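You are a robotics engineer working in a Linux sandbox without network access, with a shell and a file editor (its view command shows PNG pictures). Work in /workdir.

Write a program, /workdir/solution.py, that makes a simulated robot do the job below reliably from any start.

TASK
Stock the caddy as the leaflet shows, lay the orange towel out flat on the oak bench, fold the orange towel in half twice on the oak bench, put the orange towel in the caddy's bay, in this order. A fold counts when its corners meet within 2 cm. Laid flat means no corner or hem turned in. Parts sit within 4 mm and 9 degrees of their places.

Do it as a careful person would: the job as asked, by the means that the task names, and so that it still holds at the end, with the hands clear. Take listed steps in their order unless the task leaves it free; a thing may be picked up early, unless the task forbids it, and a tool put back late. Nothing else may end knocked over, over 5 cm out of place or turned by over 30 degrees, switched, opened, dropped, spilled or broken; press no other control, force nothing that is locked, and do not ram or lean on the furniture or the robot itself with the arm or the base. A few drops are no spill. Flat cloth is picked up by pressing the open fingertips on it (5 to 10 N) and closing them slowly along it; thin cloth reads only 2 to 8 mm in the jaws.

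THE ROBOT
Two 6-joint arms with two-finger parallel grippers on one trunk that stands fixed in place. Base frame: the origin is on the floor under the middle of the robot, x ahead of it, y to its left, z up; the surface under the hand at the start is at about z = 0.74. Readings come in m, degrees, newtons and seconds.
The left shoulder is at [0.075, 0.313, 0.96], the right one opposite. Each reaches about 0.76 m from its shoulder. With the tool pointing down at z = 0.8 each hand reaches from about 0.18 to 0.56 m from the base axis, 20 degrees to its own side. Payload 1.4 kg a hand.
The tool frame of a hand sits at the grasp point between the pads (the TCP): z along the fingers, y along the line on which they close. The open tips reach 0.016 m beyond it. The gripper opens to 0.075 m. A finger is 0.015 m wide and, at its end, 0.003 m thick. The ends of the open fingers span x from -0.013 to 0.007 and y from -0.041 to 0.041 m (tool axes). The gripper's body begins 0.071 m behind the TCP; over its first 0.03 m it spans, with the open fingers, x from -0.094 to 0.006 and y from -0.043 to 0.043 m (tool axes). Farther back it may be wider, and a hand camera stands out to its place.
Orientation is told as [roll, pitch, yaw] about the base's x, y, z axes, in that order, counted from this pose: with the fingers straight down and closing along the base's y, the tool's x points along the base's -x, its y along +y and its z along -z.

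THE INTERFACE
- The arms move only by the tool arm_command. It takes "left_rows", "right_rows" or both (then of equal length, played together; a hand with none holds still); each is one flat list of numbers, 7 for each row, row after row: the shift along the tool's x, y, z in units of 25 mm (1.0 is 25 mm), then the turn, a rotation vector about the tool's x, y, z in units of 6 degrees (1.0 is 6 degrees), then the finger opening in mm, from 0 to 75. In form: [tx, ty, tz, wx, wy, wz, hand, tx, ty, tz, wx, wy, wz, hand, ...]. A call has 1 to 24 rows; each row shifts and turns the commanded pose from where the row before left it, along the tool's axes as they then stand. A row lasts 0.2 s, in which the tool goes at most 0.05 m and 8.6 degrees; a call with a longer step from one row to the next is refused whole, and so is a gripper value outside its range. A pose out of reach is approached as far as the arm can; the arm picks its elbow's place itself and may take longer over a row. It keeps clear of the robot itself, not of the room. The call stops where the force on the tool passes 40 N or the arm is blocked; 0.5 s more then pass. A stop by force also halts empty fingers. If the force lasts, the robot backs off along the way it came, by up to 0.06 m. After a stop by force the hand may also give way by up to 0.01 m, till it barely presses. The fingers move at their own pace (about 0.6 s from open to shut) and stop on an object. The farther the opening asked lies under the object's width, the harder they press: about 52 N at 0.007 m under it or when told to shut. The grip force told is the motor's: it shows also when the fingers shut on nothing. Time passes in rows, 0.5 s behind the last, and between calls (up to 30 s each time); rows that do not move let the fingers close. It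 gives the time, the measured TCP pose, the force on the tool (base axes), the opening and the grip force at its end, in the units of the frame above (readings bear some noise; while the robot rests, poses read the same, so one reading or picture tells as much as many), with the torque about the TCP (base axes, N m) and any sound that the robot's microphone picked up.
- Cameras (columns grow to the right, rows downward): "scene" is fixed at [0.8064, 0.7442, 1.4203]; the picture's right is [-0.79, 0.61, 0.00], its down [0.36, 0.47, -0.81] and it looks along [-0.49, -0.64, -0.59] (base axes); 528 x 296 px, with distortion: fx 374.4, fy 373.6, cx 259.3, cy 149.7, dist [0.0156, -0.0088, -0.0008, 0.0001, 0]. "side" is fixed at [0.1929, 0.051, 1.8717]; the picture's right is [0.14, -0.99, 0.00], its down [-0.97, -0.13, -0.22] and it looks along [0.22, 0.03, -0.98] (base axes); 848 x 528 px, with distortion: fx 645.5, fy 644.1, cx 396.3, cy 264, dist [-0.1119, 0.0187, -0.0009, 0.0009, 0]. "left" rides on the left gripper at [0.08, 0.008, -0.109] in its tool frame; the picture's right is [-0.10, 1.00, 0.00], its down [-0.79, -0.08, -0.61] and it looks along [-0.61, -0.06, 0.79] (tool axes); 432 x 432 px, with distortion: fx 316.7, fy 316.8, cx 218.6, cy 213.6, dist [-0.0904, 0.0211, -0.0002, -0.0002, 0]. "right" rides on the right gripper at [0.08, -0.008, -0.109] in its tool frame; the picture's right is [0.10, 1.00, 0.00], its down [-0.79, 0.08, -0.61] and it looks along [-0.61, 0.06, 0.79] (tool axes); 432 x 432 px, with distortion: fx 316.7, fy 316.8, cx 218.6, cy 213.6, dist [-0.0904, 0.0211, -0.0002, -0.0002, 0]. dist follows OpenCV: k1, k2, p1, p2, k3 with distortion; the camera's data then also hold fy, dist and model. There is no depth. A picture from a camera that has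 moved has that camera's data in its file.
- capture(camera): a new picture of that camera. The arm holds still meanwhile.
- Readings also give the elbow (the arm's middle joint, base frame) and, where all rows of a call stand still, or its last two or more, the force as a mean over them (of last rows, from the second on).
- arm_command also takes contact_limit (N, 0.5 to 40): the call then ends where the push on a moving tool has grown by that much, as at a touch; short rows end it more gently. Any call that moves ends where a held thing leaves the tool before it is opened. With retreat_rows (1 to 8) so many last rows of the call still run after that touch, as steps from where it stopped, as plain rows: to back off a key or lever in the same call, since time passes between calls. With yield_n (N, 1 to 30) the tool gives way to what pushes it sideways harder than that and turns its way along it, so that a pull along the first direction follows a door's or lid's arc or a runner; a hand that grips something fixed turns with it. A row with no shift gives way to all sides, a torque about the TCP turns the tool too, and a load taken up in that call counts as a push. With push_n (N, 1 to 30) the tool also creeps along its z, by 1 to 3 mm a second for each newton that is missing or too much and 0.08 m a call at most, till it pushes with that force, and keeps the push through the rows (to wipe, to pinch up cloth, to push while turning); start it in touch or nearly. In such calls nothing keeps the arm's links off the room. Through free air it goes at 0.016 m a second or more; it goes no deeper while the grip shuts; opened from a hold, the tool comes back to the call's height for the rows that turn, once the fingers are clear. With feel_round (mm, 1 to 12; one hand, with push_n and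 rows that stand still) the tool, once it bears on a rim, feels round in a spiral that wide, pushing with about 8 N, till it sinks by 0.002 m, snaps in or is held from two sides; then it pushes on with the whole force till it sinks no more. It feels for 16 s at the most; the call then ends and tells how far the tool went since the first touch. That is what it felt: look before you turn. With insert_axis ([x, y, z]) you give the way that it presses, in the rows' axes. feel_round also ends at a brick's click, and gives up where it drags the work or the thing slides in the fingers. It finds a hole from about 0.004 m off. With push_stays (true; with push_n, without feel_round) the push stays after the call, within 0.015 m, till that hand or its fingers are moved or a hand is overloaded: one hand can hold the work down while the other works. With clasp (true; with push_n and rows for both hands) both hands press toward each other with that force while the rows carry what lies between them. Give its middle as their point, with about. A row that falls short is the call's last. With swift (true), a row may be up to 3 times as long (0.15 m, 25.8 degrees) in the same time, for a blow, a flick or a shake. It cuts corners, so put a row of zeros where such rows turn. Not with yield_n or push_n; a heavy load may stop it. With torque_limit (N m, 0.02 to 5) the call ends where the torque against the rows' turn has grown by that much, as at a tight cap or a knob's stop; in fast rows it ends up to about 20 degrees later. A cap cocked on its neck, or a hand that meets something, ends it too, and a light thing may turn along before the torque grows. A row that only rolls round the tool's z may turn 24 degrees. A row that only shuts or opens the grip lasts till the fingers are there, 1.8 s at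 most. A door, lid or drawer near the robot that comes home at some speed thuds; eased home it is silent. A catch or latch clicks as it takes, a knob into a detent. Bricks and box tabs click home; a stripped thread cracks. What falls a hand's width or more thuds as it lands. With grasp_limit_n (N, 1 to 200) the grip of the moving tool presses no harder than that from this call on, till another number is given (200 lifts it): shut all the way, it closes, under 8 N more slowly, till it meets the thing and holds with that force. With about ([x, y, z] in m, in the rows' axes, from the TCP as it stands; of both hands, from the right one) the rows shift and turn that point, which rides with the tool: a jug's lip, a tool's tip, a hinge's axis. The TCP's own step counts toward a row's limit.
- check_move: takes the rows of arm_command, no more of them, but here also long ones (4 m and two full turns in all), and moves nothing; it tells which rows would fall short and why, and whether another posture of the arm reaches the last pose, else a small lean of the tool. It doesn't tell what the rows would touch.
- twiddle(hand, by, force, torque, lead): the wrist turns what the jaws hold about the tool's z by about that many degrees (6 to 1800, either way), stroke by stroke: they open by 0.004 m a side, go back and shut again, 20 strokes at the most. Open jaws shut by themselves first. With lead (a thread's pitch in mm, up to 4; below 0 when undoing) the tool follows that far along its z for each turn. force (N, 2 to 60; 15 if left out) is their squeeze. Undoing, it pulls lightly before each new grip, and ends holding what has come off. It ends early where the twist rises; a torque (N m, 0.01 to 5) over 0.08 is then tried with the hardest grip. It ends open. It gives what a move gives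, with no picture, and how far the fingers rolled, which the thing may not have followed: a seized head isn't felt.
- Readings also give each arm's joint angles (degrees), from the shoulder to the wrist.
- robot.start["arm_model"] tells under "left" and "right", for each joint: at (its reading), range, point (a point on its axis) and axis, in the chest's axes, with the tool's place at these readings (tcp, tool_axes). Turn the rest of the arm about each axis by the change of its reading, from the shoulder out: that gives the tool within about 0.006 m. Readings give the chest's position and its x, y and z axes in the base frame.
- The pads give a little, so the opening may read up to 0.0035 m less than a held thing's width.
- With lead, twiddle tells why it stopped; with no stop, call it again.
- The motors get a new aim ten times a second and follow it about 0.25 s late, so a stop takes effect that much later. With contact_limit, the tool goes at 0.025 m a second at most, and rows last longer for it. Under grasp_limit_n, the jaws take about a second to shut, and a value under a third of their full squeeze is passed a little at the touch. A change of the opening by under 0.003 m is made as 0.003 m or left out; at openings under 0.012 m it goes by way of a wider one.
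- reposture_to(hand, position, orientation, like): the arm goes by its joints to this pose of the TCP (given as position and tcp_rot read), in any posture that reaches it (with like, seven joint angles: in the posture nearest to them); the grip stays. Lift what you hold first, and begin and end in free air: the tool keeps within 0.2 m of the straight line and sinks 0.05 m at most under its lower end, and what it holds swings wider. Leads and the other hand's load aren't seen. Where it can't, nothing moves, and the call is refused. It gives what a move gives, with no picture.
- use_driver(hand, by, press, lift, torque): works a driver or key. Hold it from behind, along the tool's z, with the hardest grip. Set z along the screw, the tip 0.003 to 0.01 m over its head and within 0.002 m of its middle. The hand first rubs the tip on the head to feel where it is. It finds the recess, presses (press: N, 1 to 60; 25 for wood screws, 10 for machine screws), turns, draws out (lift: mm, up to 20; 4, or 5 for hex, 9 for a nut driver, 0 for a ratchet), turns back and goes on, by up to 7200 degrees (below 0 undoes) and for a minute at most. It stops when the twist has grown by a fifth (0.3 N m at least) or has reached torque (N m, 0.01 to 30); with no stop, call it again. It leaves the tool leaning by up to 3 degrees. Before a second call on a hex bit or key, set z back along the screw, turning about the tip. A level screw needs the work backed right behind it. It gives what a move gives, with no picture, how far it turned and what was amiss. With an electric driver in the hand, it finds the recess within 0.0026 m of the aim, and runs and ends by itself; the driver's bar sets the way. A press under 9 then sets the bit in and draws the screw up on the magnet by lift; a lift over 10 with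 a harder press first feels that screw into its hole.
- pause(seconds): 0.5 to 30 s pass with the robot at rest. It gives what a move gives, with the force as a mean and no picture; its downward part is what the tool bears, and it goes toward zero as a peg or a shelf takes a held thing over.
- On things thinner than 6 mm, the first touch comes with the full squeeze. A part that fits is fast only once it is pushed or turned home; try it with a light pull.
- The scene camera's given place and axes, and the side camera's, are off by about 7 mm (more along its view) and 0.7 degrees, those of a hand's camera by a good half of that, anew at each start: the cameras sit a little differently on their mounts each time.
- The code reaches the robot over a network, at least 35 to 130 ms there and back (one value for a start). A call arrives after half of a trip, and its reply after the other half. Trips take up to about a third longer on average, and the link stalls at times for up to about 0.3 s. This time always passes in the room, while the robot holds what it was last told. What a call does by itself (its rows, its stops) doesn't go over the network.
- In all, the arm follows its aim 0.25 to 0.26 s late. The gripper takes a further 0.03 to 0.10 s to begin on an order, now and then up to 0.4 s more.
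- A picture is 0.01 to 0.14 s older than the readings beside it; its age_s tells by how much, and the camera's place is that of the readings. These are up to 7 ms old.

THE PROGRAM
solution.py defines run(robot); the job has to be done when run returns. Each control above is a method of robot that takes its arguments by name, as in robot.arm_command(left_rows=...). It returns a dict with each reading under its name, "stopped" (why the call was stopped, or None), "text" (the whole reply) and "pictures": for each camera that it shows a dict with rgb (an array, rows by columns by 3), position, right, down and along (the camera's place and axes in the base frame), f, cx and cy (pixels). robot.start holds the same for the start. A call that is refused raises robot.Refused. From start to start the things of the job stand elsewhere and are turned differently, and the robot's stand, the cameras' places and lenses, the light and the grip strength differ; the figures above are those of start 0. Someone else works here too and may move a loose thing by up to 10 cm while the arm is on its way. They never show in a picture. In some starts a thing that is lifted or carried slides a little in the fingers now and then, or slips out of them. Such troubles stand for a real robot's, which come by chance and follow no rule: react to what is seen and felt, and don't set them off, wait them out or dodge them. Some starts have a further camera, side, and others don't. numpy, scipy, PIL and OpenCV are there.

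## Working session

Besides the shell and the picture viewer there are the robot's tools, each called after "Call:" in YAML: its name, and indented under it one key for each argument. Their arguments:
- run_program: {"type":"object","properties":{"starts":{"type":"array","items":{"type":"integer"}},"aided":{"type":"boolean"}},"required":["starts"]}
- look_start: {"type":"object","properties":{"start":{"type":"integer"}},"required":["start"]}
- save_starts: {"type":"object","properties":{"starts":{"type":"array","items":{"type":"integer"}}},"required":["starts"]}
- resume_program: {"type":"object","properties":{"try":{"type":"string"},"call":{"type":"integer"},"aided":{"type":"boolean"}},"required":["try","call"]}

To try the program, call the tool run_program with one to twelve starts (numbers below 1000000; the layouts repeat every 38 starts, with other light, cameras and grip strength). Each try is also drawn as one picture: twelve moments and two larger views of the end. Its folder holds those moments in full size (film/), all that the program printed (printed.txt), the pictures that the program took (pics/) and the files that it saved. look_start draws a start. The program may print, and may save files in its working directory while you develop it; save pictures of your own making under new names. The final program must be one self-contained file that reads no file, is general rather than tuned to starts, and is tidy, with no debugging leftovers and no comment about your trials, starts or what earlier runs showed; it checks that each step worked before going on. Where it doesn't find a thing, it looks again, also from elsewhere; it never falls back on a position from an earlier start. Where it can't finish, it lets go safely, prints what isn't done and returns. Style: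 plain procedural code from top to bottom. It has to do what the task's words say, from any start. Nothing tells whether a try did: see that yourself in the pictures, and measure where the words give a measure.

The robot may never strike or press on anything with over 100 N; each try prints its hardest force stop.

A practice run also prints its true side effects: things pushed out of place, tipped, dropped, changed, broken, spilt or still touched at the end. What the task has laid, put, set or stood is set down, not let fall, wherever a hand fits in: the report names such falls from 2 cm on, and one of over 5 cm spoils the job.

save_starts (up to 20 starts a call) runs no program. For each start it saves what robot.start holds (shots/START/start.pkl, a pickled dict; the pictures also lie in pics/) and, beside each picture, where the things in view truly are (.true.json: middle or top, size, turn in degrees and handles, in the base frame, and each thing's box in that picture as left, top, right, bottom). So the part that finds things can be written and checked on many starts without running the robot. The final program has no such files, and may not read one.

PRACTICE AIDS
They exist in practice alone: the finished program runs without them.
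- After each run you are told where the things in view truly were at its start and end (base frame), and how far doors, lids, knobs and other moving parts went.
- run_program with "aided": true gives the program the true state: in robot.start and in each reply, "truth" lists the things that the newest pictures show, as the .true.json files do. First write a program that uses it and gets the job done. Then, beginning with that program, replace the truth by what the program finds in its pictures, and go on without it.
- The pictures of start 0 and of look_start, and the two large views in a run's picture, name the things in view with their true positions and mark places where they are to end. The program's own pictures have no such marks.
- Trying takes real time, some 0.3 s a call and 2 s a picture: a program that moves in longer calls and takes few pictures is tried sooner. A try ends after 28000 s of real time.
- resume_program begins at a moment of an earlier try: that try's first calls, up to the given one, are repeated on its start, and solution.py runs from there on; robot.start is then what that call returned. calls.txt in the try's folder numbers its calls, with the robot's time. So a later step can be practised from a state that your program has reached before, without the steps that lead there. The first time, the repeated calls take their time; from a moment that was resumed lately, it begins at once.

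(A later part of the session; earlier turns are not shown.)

```bash
cd /workdir && wc -l src/*.py exp.py && cat mk.sh
```

```text
    75 src/bench.py
   175 src/cal.py
    43 src/cam.py
    57 src/dev.py
    56 src/devmore.py
    63 src/devmotion.py
    96 src/kin.py
   312 src/move.py
    44 src/see.py
   231 src/see2.py
   414 src/stock.py
   201 src/survey.py
   147 src/towel.py
    67 exp.py
  1981 total
cat src/kin.py src/cam.py src/see.py prof.py src/see2.py src/cal.py src/bench.py src/move.py src/survey.py src/stock.py $(ls src/towel.py 2>/dev/null) ${1:-exp.py} src/dev.py > solution.py; python -m py_compile solution.py
```

```bash
cd /workdir && cat src/survey.py src/towel.py exp.py t27.py
```

```text
# ---------------------------------------------------------------- finding things

STEPS = [("yellow", "white", "red", "blue"), ("pink", "purple", "green")]
SUPPLIES = STEPS[0] + STEPS[1]
# Places (x, y to the hand's own side, z, yaw to that side, tilt) from which the two hands look over the bench.
OUTLOOKS = [(0.27, 0.34, 0.98, 5, 0), (0.43, 0.33, 0.98, 0, 10), (0.42, 0.16, 0.97, -15, 10), (0.27, 0.17, 0.99, -25, -5)]
MORE_OUTLOOKS = [(0.25, 0.42, 0.98, 30, 0), (0.4, 0.44, 0.98, 15, 15), (0.33, 0.25, 0.98, -60, -10), (0.33, 0.3, 0.98, 60, -10)]


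def hole_of(name, caddy=None):
    caddy = caddy or state["things"]["caddy"]
    return caddy["at"] + caddy["axes"] @ [RINGS[name][0], RINGS[name][1], 0]


def level_at(point):
    """The height of what a thing stands on there."""
    for name, half, level in (("tray", TRAY_HALF, TRAY_FLOOR), ("caddy", CADDY_HALF, CADDY_FLOOR)):
        thing = state["things"].get(name)
        if thing and (np.abs((point - thing["at"]) @ thing["axes"])[:2] < half).all():
            return level
    return BENCH_Z if "tray" in state["things"] else TRAY_FLOOR


def is_ring(view, thing):
    """Whether what looks like this supply is only its ring on the caddy."""
    if "caddy" not in state["things"]:
        return False
    spots = on_level(view, project(view, thing["at"] + UP * np.array([[0.02], [0.04], [0.06]])), CADDY_TOP)
    return np.linalg.norm(spots - hole_of(thing["name"]), axis=1).min() < 0.035


def spot(view, name, slack=0.3, anywhere=True):
    """The caddy or a standing supply as this view shows it: where it was known to be, else anywhere."""
    others = [thing for thing in state["things"].values() if thing["name"] in PROFILES]
    known, seen = state["things"].get(name), None
    if known and name == "caddy":
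        seen = fit_thing(view, known, freedom(0.01, 0.003 * slack, slack, 3), others, (9, 6, 3, 2.5, 2))
        seen = seen if seen and seen["match"] > 0.55 and len(seen["edges"][0]) >= 40 else None
    elif known:
        seen = fit_thing(view, known, freedom(0.01, 0.002 * slack, slack, 0), others)
        seen = seen if seen and seen["match"] > 0.5 and seen["whole"] > 0.2 and fill_of(view, seen) > 0.25 else None
    if seen or not anywhere:
        return seen
    if name == "caddy":
        return find_caddy(view, others, slack)
    seen = find_standing(view, name, level_at(known["at"]) if known else TRAY_FLOOR, others, slack)
    if seen and abs(level_at(seen["at"]) - seen["at"][2]) > 0.0015 and slack < 1:
        seen = find_standing(view, name, level_at(seen["at"]), others, slack)
    return seen if seen and not is_ring(view, seen) and abs(seen["at"][1]) < 0.6 else None


def upright(seen):
    """The thing as it must truly stand: level, on what is under it."""
    name = seen["name"]
    return {"name": name, "at": np.array([*seen["at"][:2], CADDY_TOP if name == "caddy" else level_at(seen["at"])]),
            "axes": rot(UP * math.radians(bearing(seen["axes"][:, 0]))) if name == "caddy" else np.eye(3)}


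def record(view, seen, within=0.005):
    """Keeps a sighting for the calibration. A thing seen away from its known place has been moved."""
    known = state["things"].get(seen["name"])
    if known is None or np.linalg.norm((known["at"] - seen["at"])[:2]) > within or abs(wrap(bearing(known["axes"][:, 0]) - bearing(seen["axes"][:, 0]))) > 300 * within:
        known = state["things"][seen["name"]] = upright(seen)
    state["sightings"].append({"view": {key: view[key] for key in ("hand", "joints", "K")} if "light" not in view else view["light"], "thing": known, "edges": seen["edges"]})
    view["light"] = state["sightings"][-1]["view"]
    place_stocked()


def place_stocked():
    for name in state["stocked"]:
        state["things"][name] = {"name": name, "at": hole_of(name) - (CADDY_TOP - CADDY_FLOOR) * UP, "axes": np.eye(3), "sunk to": CADDY_TOP}


def update(view):
    """Notes where things stand that this view shows away from their known places."""
    for name in ("caddy",) + SUPPLIES:
        known = state["things"].get(name)
        if name in state["stocked"] or any(held and held["name"] == name for held in state["held"].values()):
            continue
        seen = spot(view, name)
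        if not seen or seen["match"] < 0.62 or seen["whole"] < 0.3:
            continue
        if known is None or np.linalg.norm((seen["at"] - known["at"])[:2]) > max(0.012, 0.12 * np.linalg.norm(seen["at"] - view["t"]) ** 2):
            log('UPDATE', name, truth_of(seen), known and np.round(known['at'], 3))  #dev
            record(view, seen)


def look_over(outlooks):
    """Both hands look from these places, together."""
    pictures = []
    for x, y, z, yaw, tilt in outlooks:
        goals = {hand: read_joints(hand, np.array([x, side * y, z]), tool_axes(side * yaw, tilt)) for hand, side in (("left", 1), ("right", -1))}
        count = max(len(by_joints(hand, joints_now(hand), goal, 0.04)) for hand, goal in goals.items())
        command({hand: list(np.linspace(joints_now(hand), goal, count + 1)[1:]) for hand, goal in goals.items()})
        pictures += [look(hand) for hand in goals]
    return pictures


def first_sightings(views):
    """Finds each thing where most of the views agree that it is, before the arms are calibrated."""
    state["sightings"] = []
    for name in ("caddy",) + SUPPLIES:
        state["things"].pop(name, None)
        found = [(view, seen) for view in views for seen in [spot(view, name, state["slack"])] if seen]
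        groups = [[(view, seen) for view, seen in found if np.linalg.norm((seen["at"] - middle["at"])[:2]) < 0.015 * state["slack"]] for _, middle in found]
        for view, seen in max(groups, key=lambda group: sum(seen["whole"] for _, seen in group), default=[]):
            record(view, seen, 1.0)
    calibrate()
    for view in views:
        place_view(view)


def survey():
    """Looks the bench over, finds everything and calibrates the arms. False if it finds no caddy or no supply."""
    views = look_over(OUTLOOKS)
    for hand in OTHER:
        state["gains"][hand] = oak_gains([view["rgb"] for view in views if view["hand"] == hand])
    for view in views:
        balance(view, state["gains"][view["hand"]])
    for outlook in [None] + MORE_OUTLOOKS:
        views += look_over([outlook]) if outlook else []
        for hand in OTHER:
            tips = find_fingertips([view for view in views if view["hand"] == hand])
            if tips is not None:
                state["tips"][hand] = tips
        calibrate()
        for view in views:
            place_view(view)
        first_sightings(views)
        if len(state["tips"]) == 2 and "caddy" in state["things"] and sum(name in state["things"] for name in SUPPLIES) >= 5:
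            break
    if "caddy" not in state["things"] or not any(name in state["things"] for name in SUPPLIES):
        return False
    note_fixtures(views)
    state["slack"], state["berth"] = 1.5, 0.045
    park("right")
    middle = np.median([state["things"][name]["at"] for name in SUPPLIES if name in state["things"]], axis=0) + 0.04 * UP
    views += [look_at("left", middle, *way) for way in ((-70, 0, 0.33), (0, 0, 0.3), (70, 0, 0.33), (0, 30, 0.36))]
    park("left")
    rings = np.mean([hole_of(name) for name in SUPPLIES], axis=0)
    views += [look_at("right", rings, *way) for way in ((-65, 0, 0.25), (0, 35, 0.27), (65, 0, 0.25), (0, 0, 0.24))]
    park("right")
    views = [view for view in views if view]
    for hand in OTHER:
        tips = find_fingertips([view for view in views if view["hand"] == hand])
        state["tips"][hand] = state["tips"][hand] if tips is None else tips
    first_sightings(views)
    note_fixtures(views)
    state["sightings"] = []
    for name in SUPPLIES:
        if name in state["things"]:
            state["things"][name] = upright(state["things"][name])
    for view in views:
        for name in ("caddy",) + SUPPLIES:
            seen = spot(view, name, 0.5, False)
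            if seen:
                record(view, seen, 0.015)
    calibrate()
    for view in views:
        place_view(view)
    note_fixtures(views)
    state["berth"] = 0.025
    return True


def note_fixtures(views):
    """Finds the leaflet, the tray, the bench's front edge and the heap of the towel."""
    supplies = [state["things"][name]["at"] for name in SUPPLIES if name in state["things"]]
    for name, thing in (("leaflet", find_leaflet(views)), ("tray", find_tray(views, np.median(supplies, axis=0)))):
        if thing:
            state["things"][name] = dict(thing, name=name)
    state["front"] = find_front_edge(views)
    note_heap(views)


def towel_mask(views):
    orange = ndimage.binary_opening(share_of(views, "orange", MAP_POINTS + 0.003 * UP)[0] > 0.4, iterations=2)
    labels, count = ndimage.label(ndimage.binary_closing(orange, iterations=2))
    return ndimage.binary_fill_holes(labels == 1 + np.argmax(np.bincount(labels.ravel())[1:])) if count else None


def note_heap(views):
    mask = towel_mask(views)
    if mask is not None:
        (x, y), size, turn = cv2.minAreaRect((MAP_POINTS[mask][:, :2] * 1000).astype(np.float32))
        state["things"]["towel"] = {"name": "towel", "at": np.array([x / 1000, y / 1000, BENCH_Z]), "axes": rot(UP * math.radians(turn)),
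                                    "half": np.array(size) / 2000, "top": BENCH_Z + 0.055}


def begin(robot):
    state.clear()
    state.update(robot=robot, reply=robot.start, things={}, sightings=[], tips={}, mount={}, slack=4.0, berth=0.06,
                 unknowns={hand: np.zeros(UNKNOWNS) for hand in OTHER}, gains={hand: np.ones(3) for hand in OTHER},
                 way={hand: np.zeros(6) for hand in OTHER}, loose={hand: np.zeros(6) for hand in OTHER}, touches={hand: [] for hand in OTHER},
                 stocked=[], grip={hand: 75.0 for hand in OTHER}, held={hand: None for hand in OTHER})
    state["aim"] = {hand: read_pose(hand) for hand in OTHER}
    for hand, (p, R) in state["aim"].items():
        camera = view_of(robot.start["pictures"][hand])
        state["mount"][hand] = (camera["t"] - p) @ R, R.T @ camera["R"]


# ---------------------------------------------------------------- seeing the towel

SIDE = 0.30
FINE = 0.002
CLOTH_Z = BENCH_Z + 0.003


def cloth_map(views, middle, z=CLOTH_Z):
    """The towel as seen from above: its mask on a fine grid, how deep inside it each cell lies, and its outline, anticlockwise."""
    span = np.arange(-0.32, 0.32, FINE)
    origin = np.array([middle[0] + span[0], middle[1] + span[0], z])
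    share, seen = share_of(views, "orange", np.stack(np.broadcast_arrays(middle[0] + span[:, None], middle[1] + span[None, :], z), -1))
    labels, count = ndimage.label(ndimage.binary_closing(ndimage.binary_opening(share > 0.5, iterations=2), iterations=2))
    if not count or np.bincount(labels.ravel())[1:].max() * FINE ** 2 < 0.004:
        return None
    mask = ndimage.binary_fill_holes(labels == 1 + np.argmax(np.bincount(labels.ravel())[1:]))
    cells = cv2.findContours(mask.T.astype(np.uint8), cv2.RETR_EXTERNAL, cv2.CHAIN_APPROX_NONE)[0][0][::-1, 0]
    ring = ndimage.gaussian_filter1d(cells * FINE, 1.0, axis=0, mode="wrap")
    run = np.concatenate([[0], np.cumsum(np.linalg.norm(np.roll(ring, -1, 0) - ring, axis=1))])
    outline = np.column_stack([np.interp(np.arange(0, run[-1], FINE), run[:-1], ring[:, k], period=run[-1]) for k in (0, 1)])
    return {"origin": origin, "mask": mask, "outline": origin + np.pad(outline, ((0, 0), (0, 1))), "area": mask.sum() * FINE ** 2,
            "depth": FINE * (ndimage.distance_transform_edt(mask) - ndimage.distance_transform_edt(~mask)).astype(np.float32),
            "middle": origin + np.append(np.argwhere(mask).mean(0) * FINE, 0), "unseen": int((ndimage.binary_dilation(mask, iterations=3) & ~mask & (seen == 0)).sum())}


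def depth_in(cloth, points):
    """How far inside the towel's outline the points lie."""
    return sample(cloth["depth"] + 1, (np.asarray(points) - cloth["origin"])[..., 1::-1] / FINE) - 1


def corners_of(cloth, reach=0.026):
    """The sharp corners of the outline: place, angle, and the ways along the two edges."""
    outline, k = cloth["outline"], round(reach / FINE)
    after, before = np.roll(outline, -k, 0) - outline, np.roll(outline, k, 0) - outline
    angle = np.degrees(np.arctan2(np.cross(after, before)[:, 2], (after * before).sum(1))) % 360
    sharpest = np.nonzero((angle == ndimage.minimum_filter1d(angle, 2 * k + 1, mode="wrap")) & (angle < 135))[0]
    return [{"at": outline[i], "angle": angle[i], "after": unit(after[i]), "before": unit(before[i])} for i in sharpest]


def see_towel(middle):
    """Both hands look down on the towel in turn."""
    views = []
    for hand in OTHER:
        park(OTHER[hand])
        state["grip"][hand] = 75.0
        for shift, tilt in ((-0.05, -15), (0.06, -5)):
            views.append(look_at(hand, middle + [shift, 0, 0], -0.6 * bearing(middle - ARM_BASE[hand]), tilt, 0.38))
    park("right")
    return cloth_map([view for view in views if view], middle)


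# ---------------------------------------------------------------- handling cloth
# A hold is where a hand's fingertips are and how it is turned: x, y, z, yaw, tilt.

TIP = np.array([0.005, 0.0, 0.016])


def hold_pose(hold):
    R = tool_axes(hold[3], hold[4])
    return hold[:3] - R @ TIP, R


def hold_now(hand):
    p, R = tool_now(hand)
    return np.array([*(p + R @ TIP), bearing(R[:, 1]) - 90, math.degrees(math.asin(-R[2, 0]))])


def above(hold, height):
    return hold + [0, 0, height, 0, 0]


def lead(ways, step=0.02, **options):
    """Leads the hands together through their lists of holds, which are equally long."""
    ways = {hand: [hold_now(hand)] + list(way) for hand, way in ways.items()}
    paths = {hand: [] for hand in ways}
    for k in range(len(next(iter(ways.values()))) - 1):
        count = max(steps_between(hold_pose(way[k]), hold_pose(way[k + 1]), step) for way in ways.values())
        for hand, way in ways.items():
            paths[hand] += [read_joints(hand, *hold_pose(hold)) for hold in np.linspace(way[k], way[k + 1], count + 1)[1:]]
    return command(paths, **options)


def ease(hand, hold, opening=0.04):
    """How well the hand reaches a hold and keeps clear there; below zero it doesn't."""
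    pose = hold_pose(hold)
    return min(within_reach(hand, pose), 600 * clearance(hand, hold_pose(above(hold, 0.012)), opening, None, ("towel",)) - 2, 8)


def with_tilt(hand, point, yaw, liked=20, tilts=range(-20, 43, 6)):
    """The hold at this point and yaw with the tilt that suits best, and its merit."""
    merit, tilt = max((ease(hand, np.array([*point, yaw, tilt])) - 0.04 * abs(tilt - liked), tilt) for tilt in tilts)
    return merit, np.array([*point, yaw, tilt])


def corner_hold(hand, cloth, corner, yaw, opening, margin):
    """The hold nearest to the corner, at about this yaw, that has both open fingertips on the cloth."""
    span = np.arange(-0.08, 0.081, 0.002)
    points = corner + np.stack(np.meshgrid(span, span, [0.0]), -1).reshape(-1, 3)
    best = -1e9, None
    for turn in (0, -12, 12, -25, 25, -40, 40):
        tips = [points + s * (opening / 2 + 0.002) * heading(yaw + turn + 90) + a * heading(yaw + turn) for s in (-1, 1) for a in (-0.002, 0.004)]
        cost = np.linalg.norm(points - corner, axis=1) + (np.min([depth_in(cloth, tip) for tip in tips], axis=0) < margin)
        merit, hold = with_tilt(hand, points[np.argmin(cost)], yaw + turn)
        best = max(best, (merit - 0.08 * abs(turn) - 100 * max(0.0, cost.min() - 0.6 * opening - 1.5 * margin), hold), key=lambda pair: pair[0])
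    log('hold', hand, np.round(best[1], 3), round(best[0], 1))  #dev
    return best


def touch_down(hand, force):
    """Lowers the fingertips in small steps till they rest, then bears on them."""
    for _ in range(8):
        gap = hold_now(hand)[2] - CLOTH_Z
        if gap < 0.001 or (nudge(hand, min(gap, 0.004))[2] > -0.0008 and gap < 0.003):
            break
    for _ in range(3):
        if press(hand, TIP, 2.0)[2] > -0.001:
            break
    for _ in range(3):
        if press(hand, TIP, force)[2] > -0.0012:
            break


def pinch(hand, hold, opening, force=7):
    """Presses the open fingertips on the cloth and closes them slowly along it."""
    state["grip"][hand] = 1000 * opening
    travel(hand, hold_pose(above(hold, 0.04)), ("towel",))
    lead({hand: [above(hold, 0.012)]}, 0.008)
    settle(hand, hold_pose(above(hold, 0.008))[0], 0.002)
    touch_down(hand, force)
    log('pressed', hand, np.round((hold_now(hand) - hold)[:3] * 1000, 1), state['reply'][hand + '_contact_force'], extra())  #dev
    stopped = play({hand: [STILL + [width] for width in np.linspace(1000 * opening, 0, int(opening / 0.004) + 1)[1:]]})
    state["grip"][hand] = 0.0
    log('closed', hand, opening, np.round((hold_now(hand) - hold)[:3] * 1000, 1), state['reply'][hand + '_contact_force'], width_now(hand), stopped, extra())  #dev
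    lead({hand: [above(hold, 0.012)]}, 0.004)
    return width_now(hand) > 0.0012


def spread(holds, opening):
    """Opens the fingers just over the bench, the outer finger of each hand smoothing its corner outward."""
    middle = np.mean([hold[:3] for hold in holds.values()], axis=0)
    for part in (0.25, 0.5, 0.75, 1.0):
        for hand in holds:
            state["grip"][hand] = 1000 * opening * part
        lead({hand: [hold + [*(unit(hold[:3] - middle) * part * opening / 2), 0, 0]] for hand, hold in holds.items()}, touching=True)
    lead({hand: [above(hold_now(hand), 0.05)] for hand in holds}, 0.01)


def take(hand, cloth, corner, yaw):
    for opening, margin in ((0.04, 0.008), (0.055, 0.012), (0.07, 0.014)):
        merit, hold = corner_hold(hand, cloth, corner, yaw, opening, margin)
        if pinch(hand, hold, opening):
            look(hand)
            return hold, opening
    return None


def hang_and_lay(cloth, left, right, middle, way, tag):
    yaw = bearing(left - right) - 90
    holds = {}
    for hand, corner, s in (('left', left, 1), ('right', right, -1)):
        holds[hand] = take(hand, cloth, corner, yaw - 12 * s)
        if holds[hand] is None: return False
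    snap(tag + 'pinched')
    opening = max(h[1] for h in holds.values())
    holds = {hand: h[0] for hand, h in holds.items()}
    span = np.linalg.norm((holds['left'] - holds['right'])[:3]); yaw = bearing(holds['left'] - holds['right']) - 90
    turns = {hand: float(np.clip(holds[hand][3] - yaw, -25, 25)) for hand in holds}
    def pair(ahead, z, span, liked, tilts=range(-20, 80, 6)):
        return {hand: with_tilt(hand, [middle[0] + way * ahead, middle[1] + s * span / 2, z], turns[hand], liked, tilts)[1] for hand, s in (('left', 1), ('right', -1))}
    def go(pairs, step=0.02):
        return lead({hand: [p[hand] for p in pairs] for hand in OTHER}, step, touching=True)
    up = {hand: above(holds[hand], 0.06) for hand in holds}
    go([up, pair(0.0, 0.94, span, 25), pair(-0.18, 1.08, span, 35)]); snap(tag + 'hung')
    for k in range(10):
        span += 0.012
        go([pair(-0.18, 1.08, span, 35)])
        got = np.linalg.norm((hold_now('left') - hold_now('right'))[:3])
        log('span', round(span, 3), round(got, 4), state['reply']['left_contact_force'], state['reply']['right_contact_force'], width_now('left'), width_now('right'))
        if span - got > 0.011: break
    span = got
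    snap(tag + 'taut')
    go([pair(-0.18, 1.045, span, 35), pair(-0.11, 1.0, span, 30), pair(0.0, 0.89, span, 25)]); snap(tag + 'half')
    end = pair(0.135, 0.746, span, 20, range(-20, 43, 6))
    go([pair(0.105, 0.78, span, 20, range(-20, 43, 6)), end]); snap(tag + 'down')
    spread(end, opening); snap(tag + 'open')
    return True


def towel_try():
    middle = state['things']['towel']['at']
    cloth = see_towel(middle); snap('start'); CLOTHS.append(cloth)
    cs = corners_of(cloth); log('corners', cloth['area'], cloth['unseen'], [(np.round(c['at'][:2], 3).tolist(), round(c['angle'])) for c in cs])
    left, right = (max(cs, key=lambda c: c['at'] @ heading(15 + 45 * s))['at'] for s in (1, -1))
    tray, caddy = state['things']['tray']['at'], state['things']['caddy']['at']
    ys = np.arange(-0.2, 0.2, 0.005); x = max(state['front'] + 0.025, 0.25) + 0.15
    rim = rim_points(np.array([0.15, 0.15]), 0.004)
    y = max(ys, key=lambda y: min(gaps(rim + [x, y, BENCH_Z], ('bench', 'towel', 'leaflet')).min(), 0.06) - 0.05 * abs(y))
    middle = np.array([x, y, BENCH_Z]); log('middle', middle)
    if not hang_and_lay(cloth, left, right, middle, 1, 'a'): return
    cloth = see_towel(middle); snap('alaid'); CLOTHS.append(cloth)
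    cs = corners_of(cloth); log('corners', cloth['area'], cloth['unseen'], [(np.round(c['at'][:2], 3).tolist(), round(c['angle'])) for c in cs])
    left, right = (max(cs, key=lambda c: c['at'] @ heading(135 * s))['at'] for s in (1, -1))
    if not hang_and_lay(cloth, left, right, middle, -1, 'b'): return
    cloth = see_towel(middle); snap('blaid'); CLOTHS.append(cloth)
    cs = corners_of(cloth); log('corners', cloth['area'], cloth['unseen'], [(np.round(c['at'][:2], 3).tolist(), round(c['angle'])) for c in cs])
    mark('laid')


def run(robot):
    begin(robot)
    log('survey', survey(), {n: truth_of(t) for n, t in state['things'].items() if n in PROFILES or n == 'caddy'}, state.get('front'))
    towel_try()
exec(open('lib2.py').read())
D=load('016_start2'); vs=[vw(dict(e,unknowns=state['unknowns'])) for e in D[:8]]
log=print
c=cloth_map(vs,state['things']['towel']['at']); print(c['area'],c['unseen'],c['middle'],len(c['outline']))
cs=corners_of(c); print([(np.round(k['at'][:2],3).tolist(),round(k['angle'])) for k in cs])
left, right = (max(cs, key=lambda c: c['at'] @ heading(15 + 45 * s))['at'] for s in (1, -1))
import time;t=time.time()
corner_hold('left',c,left,5,0.04,0.008); corner_hold('right',c,right,30,0.04,0.008); print(time.time()-t)
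for h in OTHER:
  for shift, tilt in ((-0.05, -15), (0.06, -5)):
    for m in ([.4,0,.74],[.49,0,.74]):
      m=np.array(m); p=lookout(h,m+[shift,0,0],-0.6*bearing(m-ARM_BASE[h]),tilt,0.38); print(h,p and (p[0].round(2),round(math.degrees(math.asin(-p[1][2,0])))),end='; ')
```

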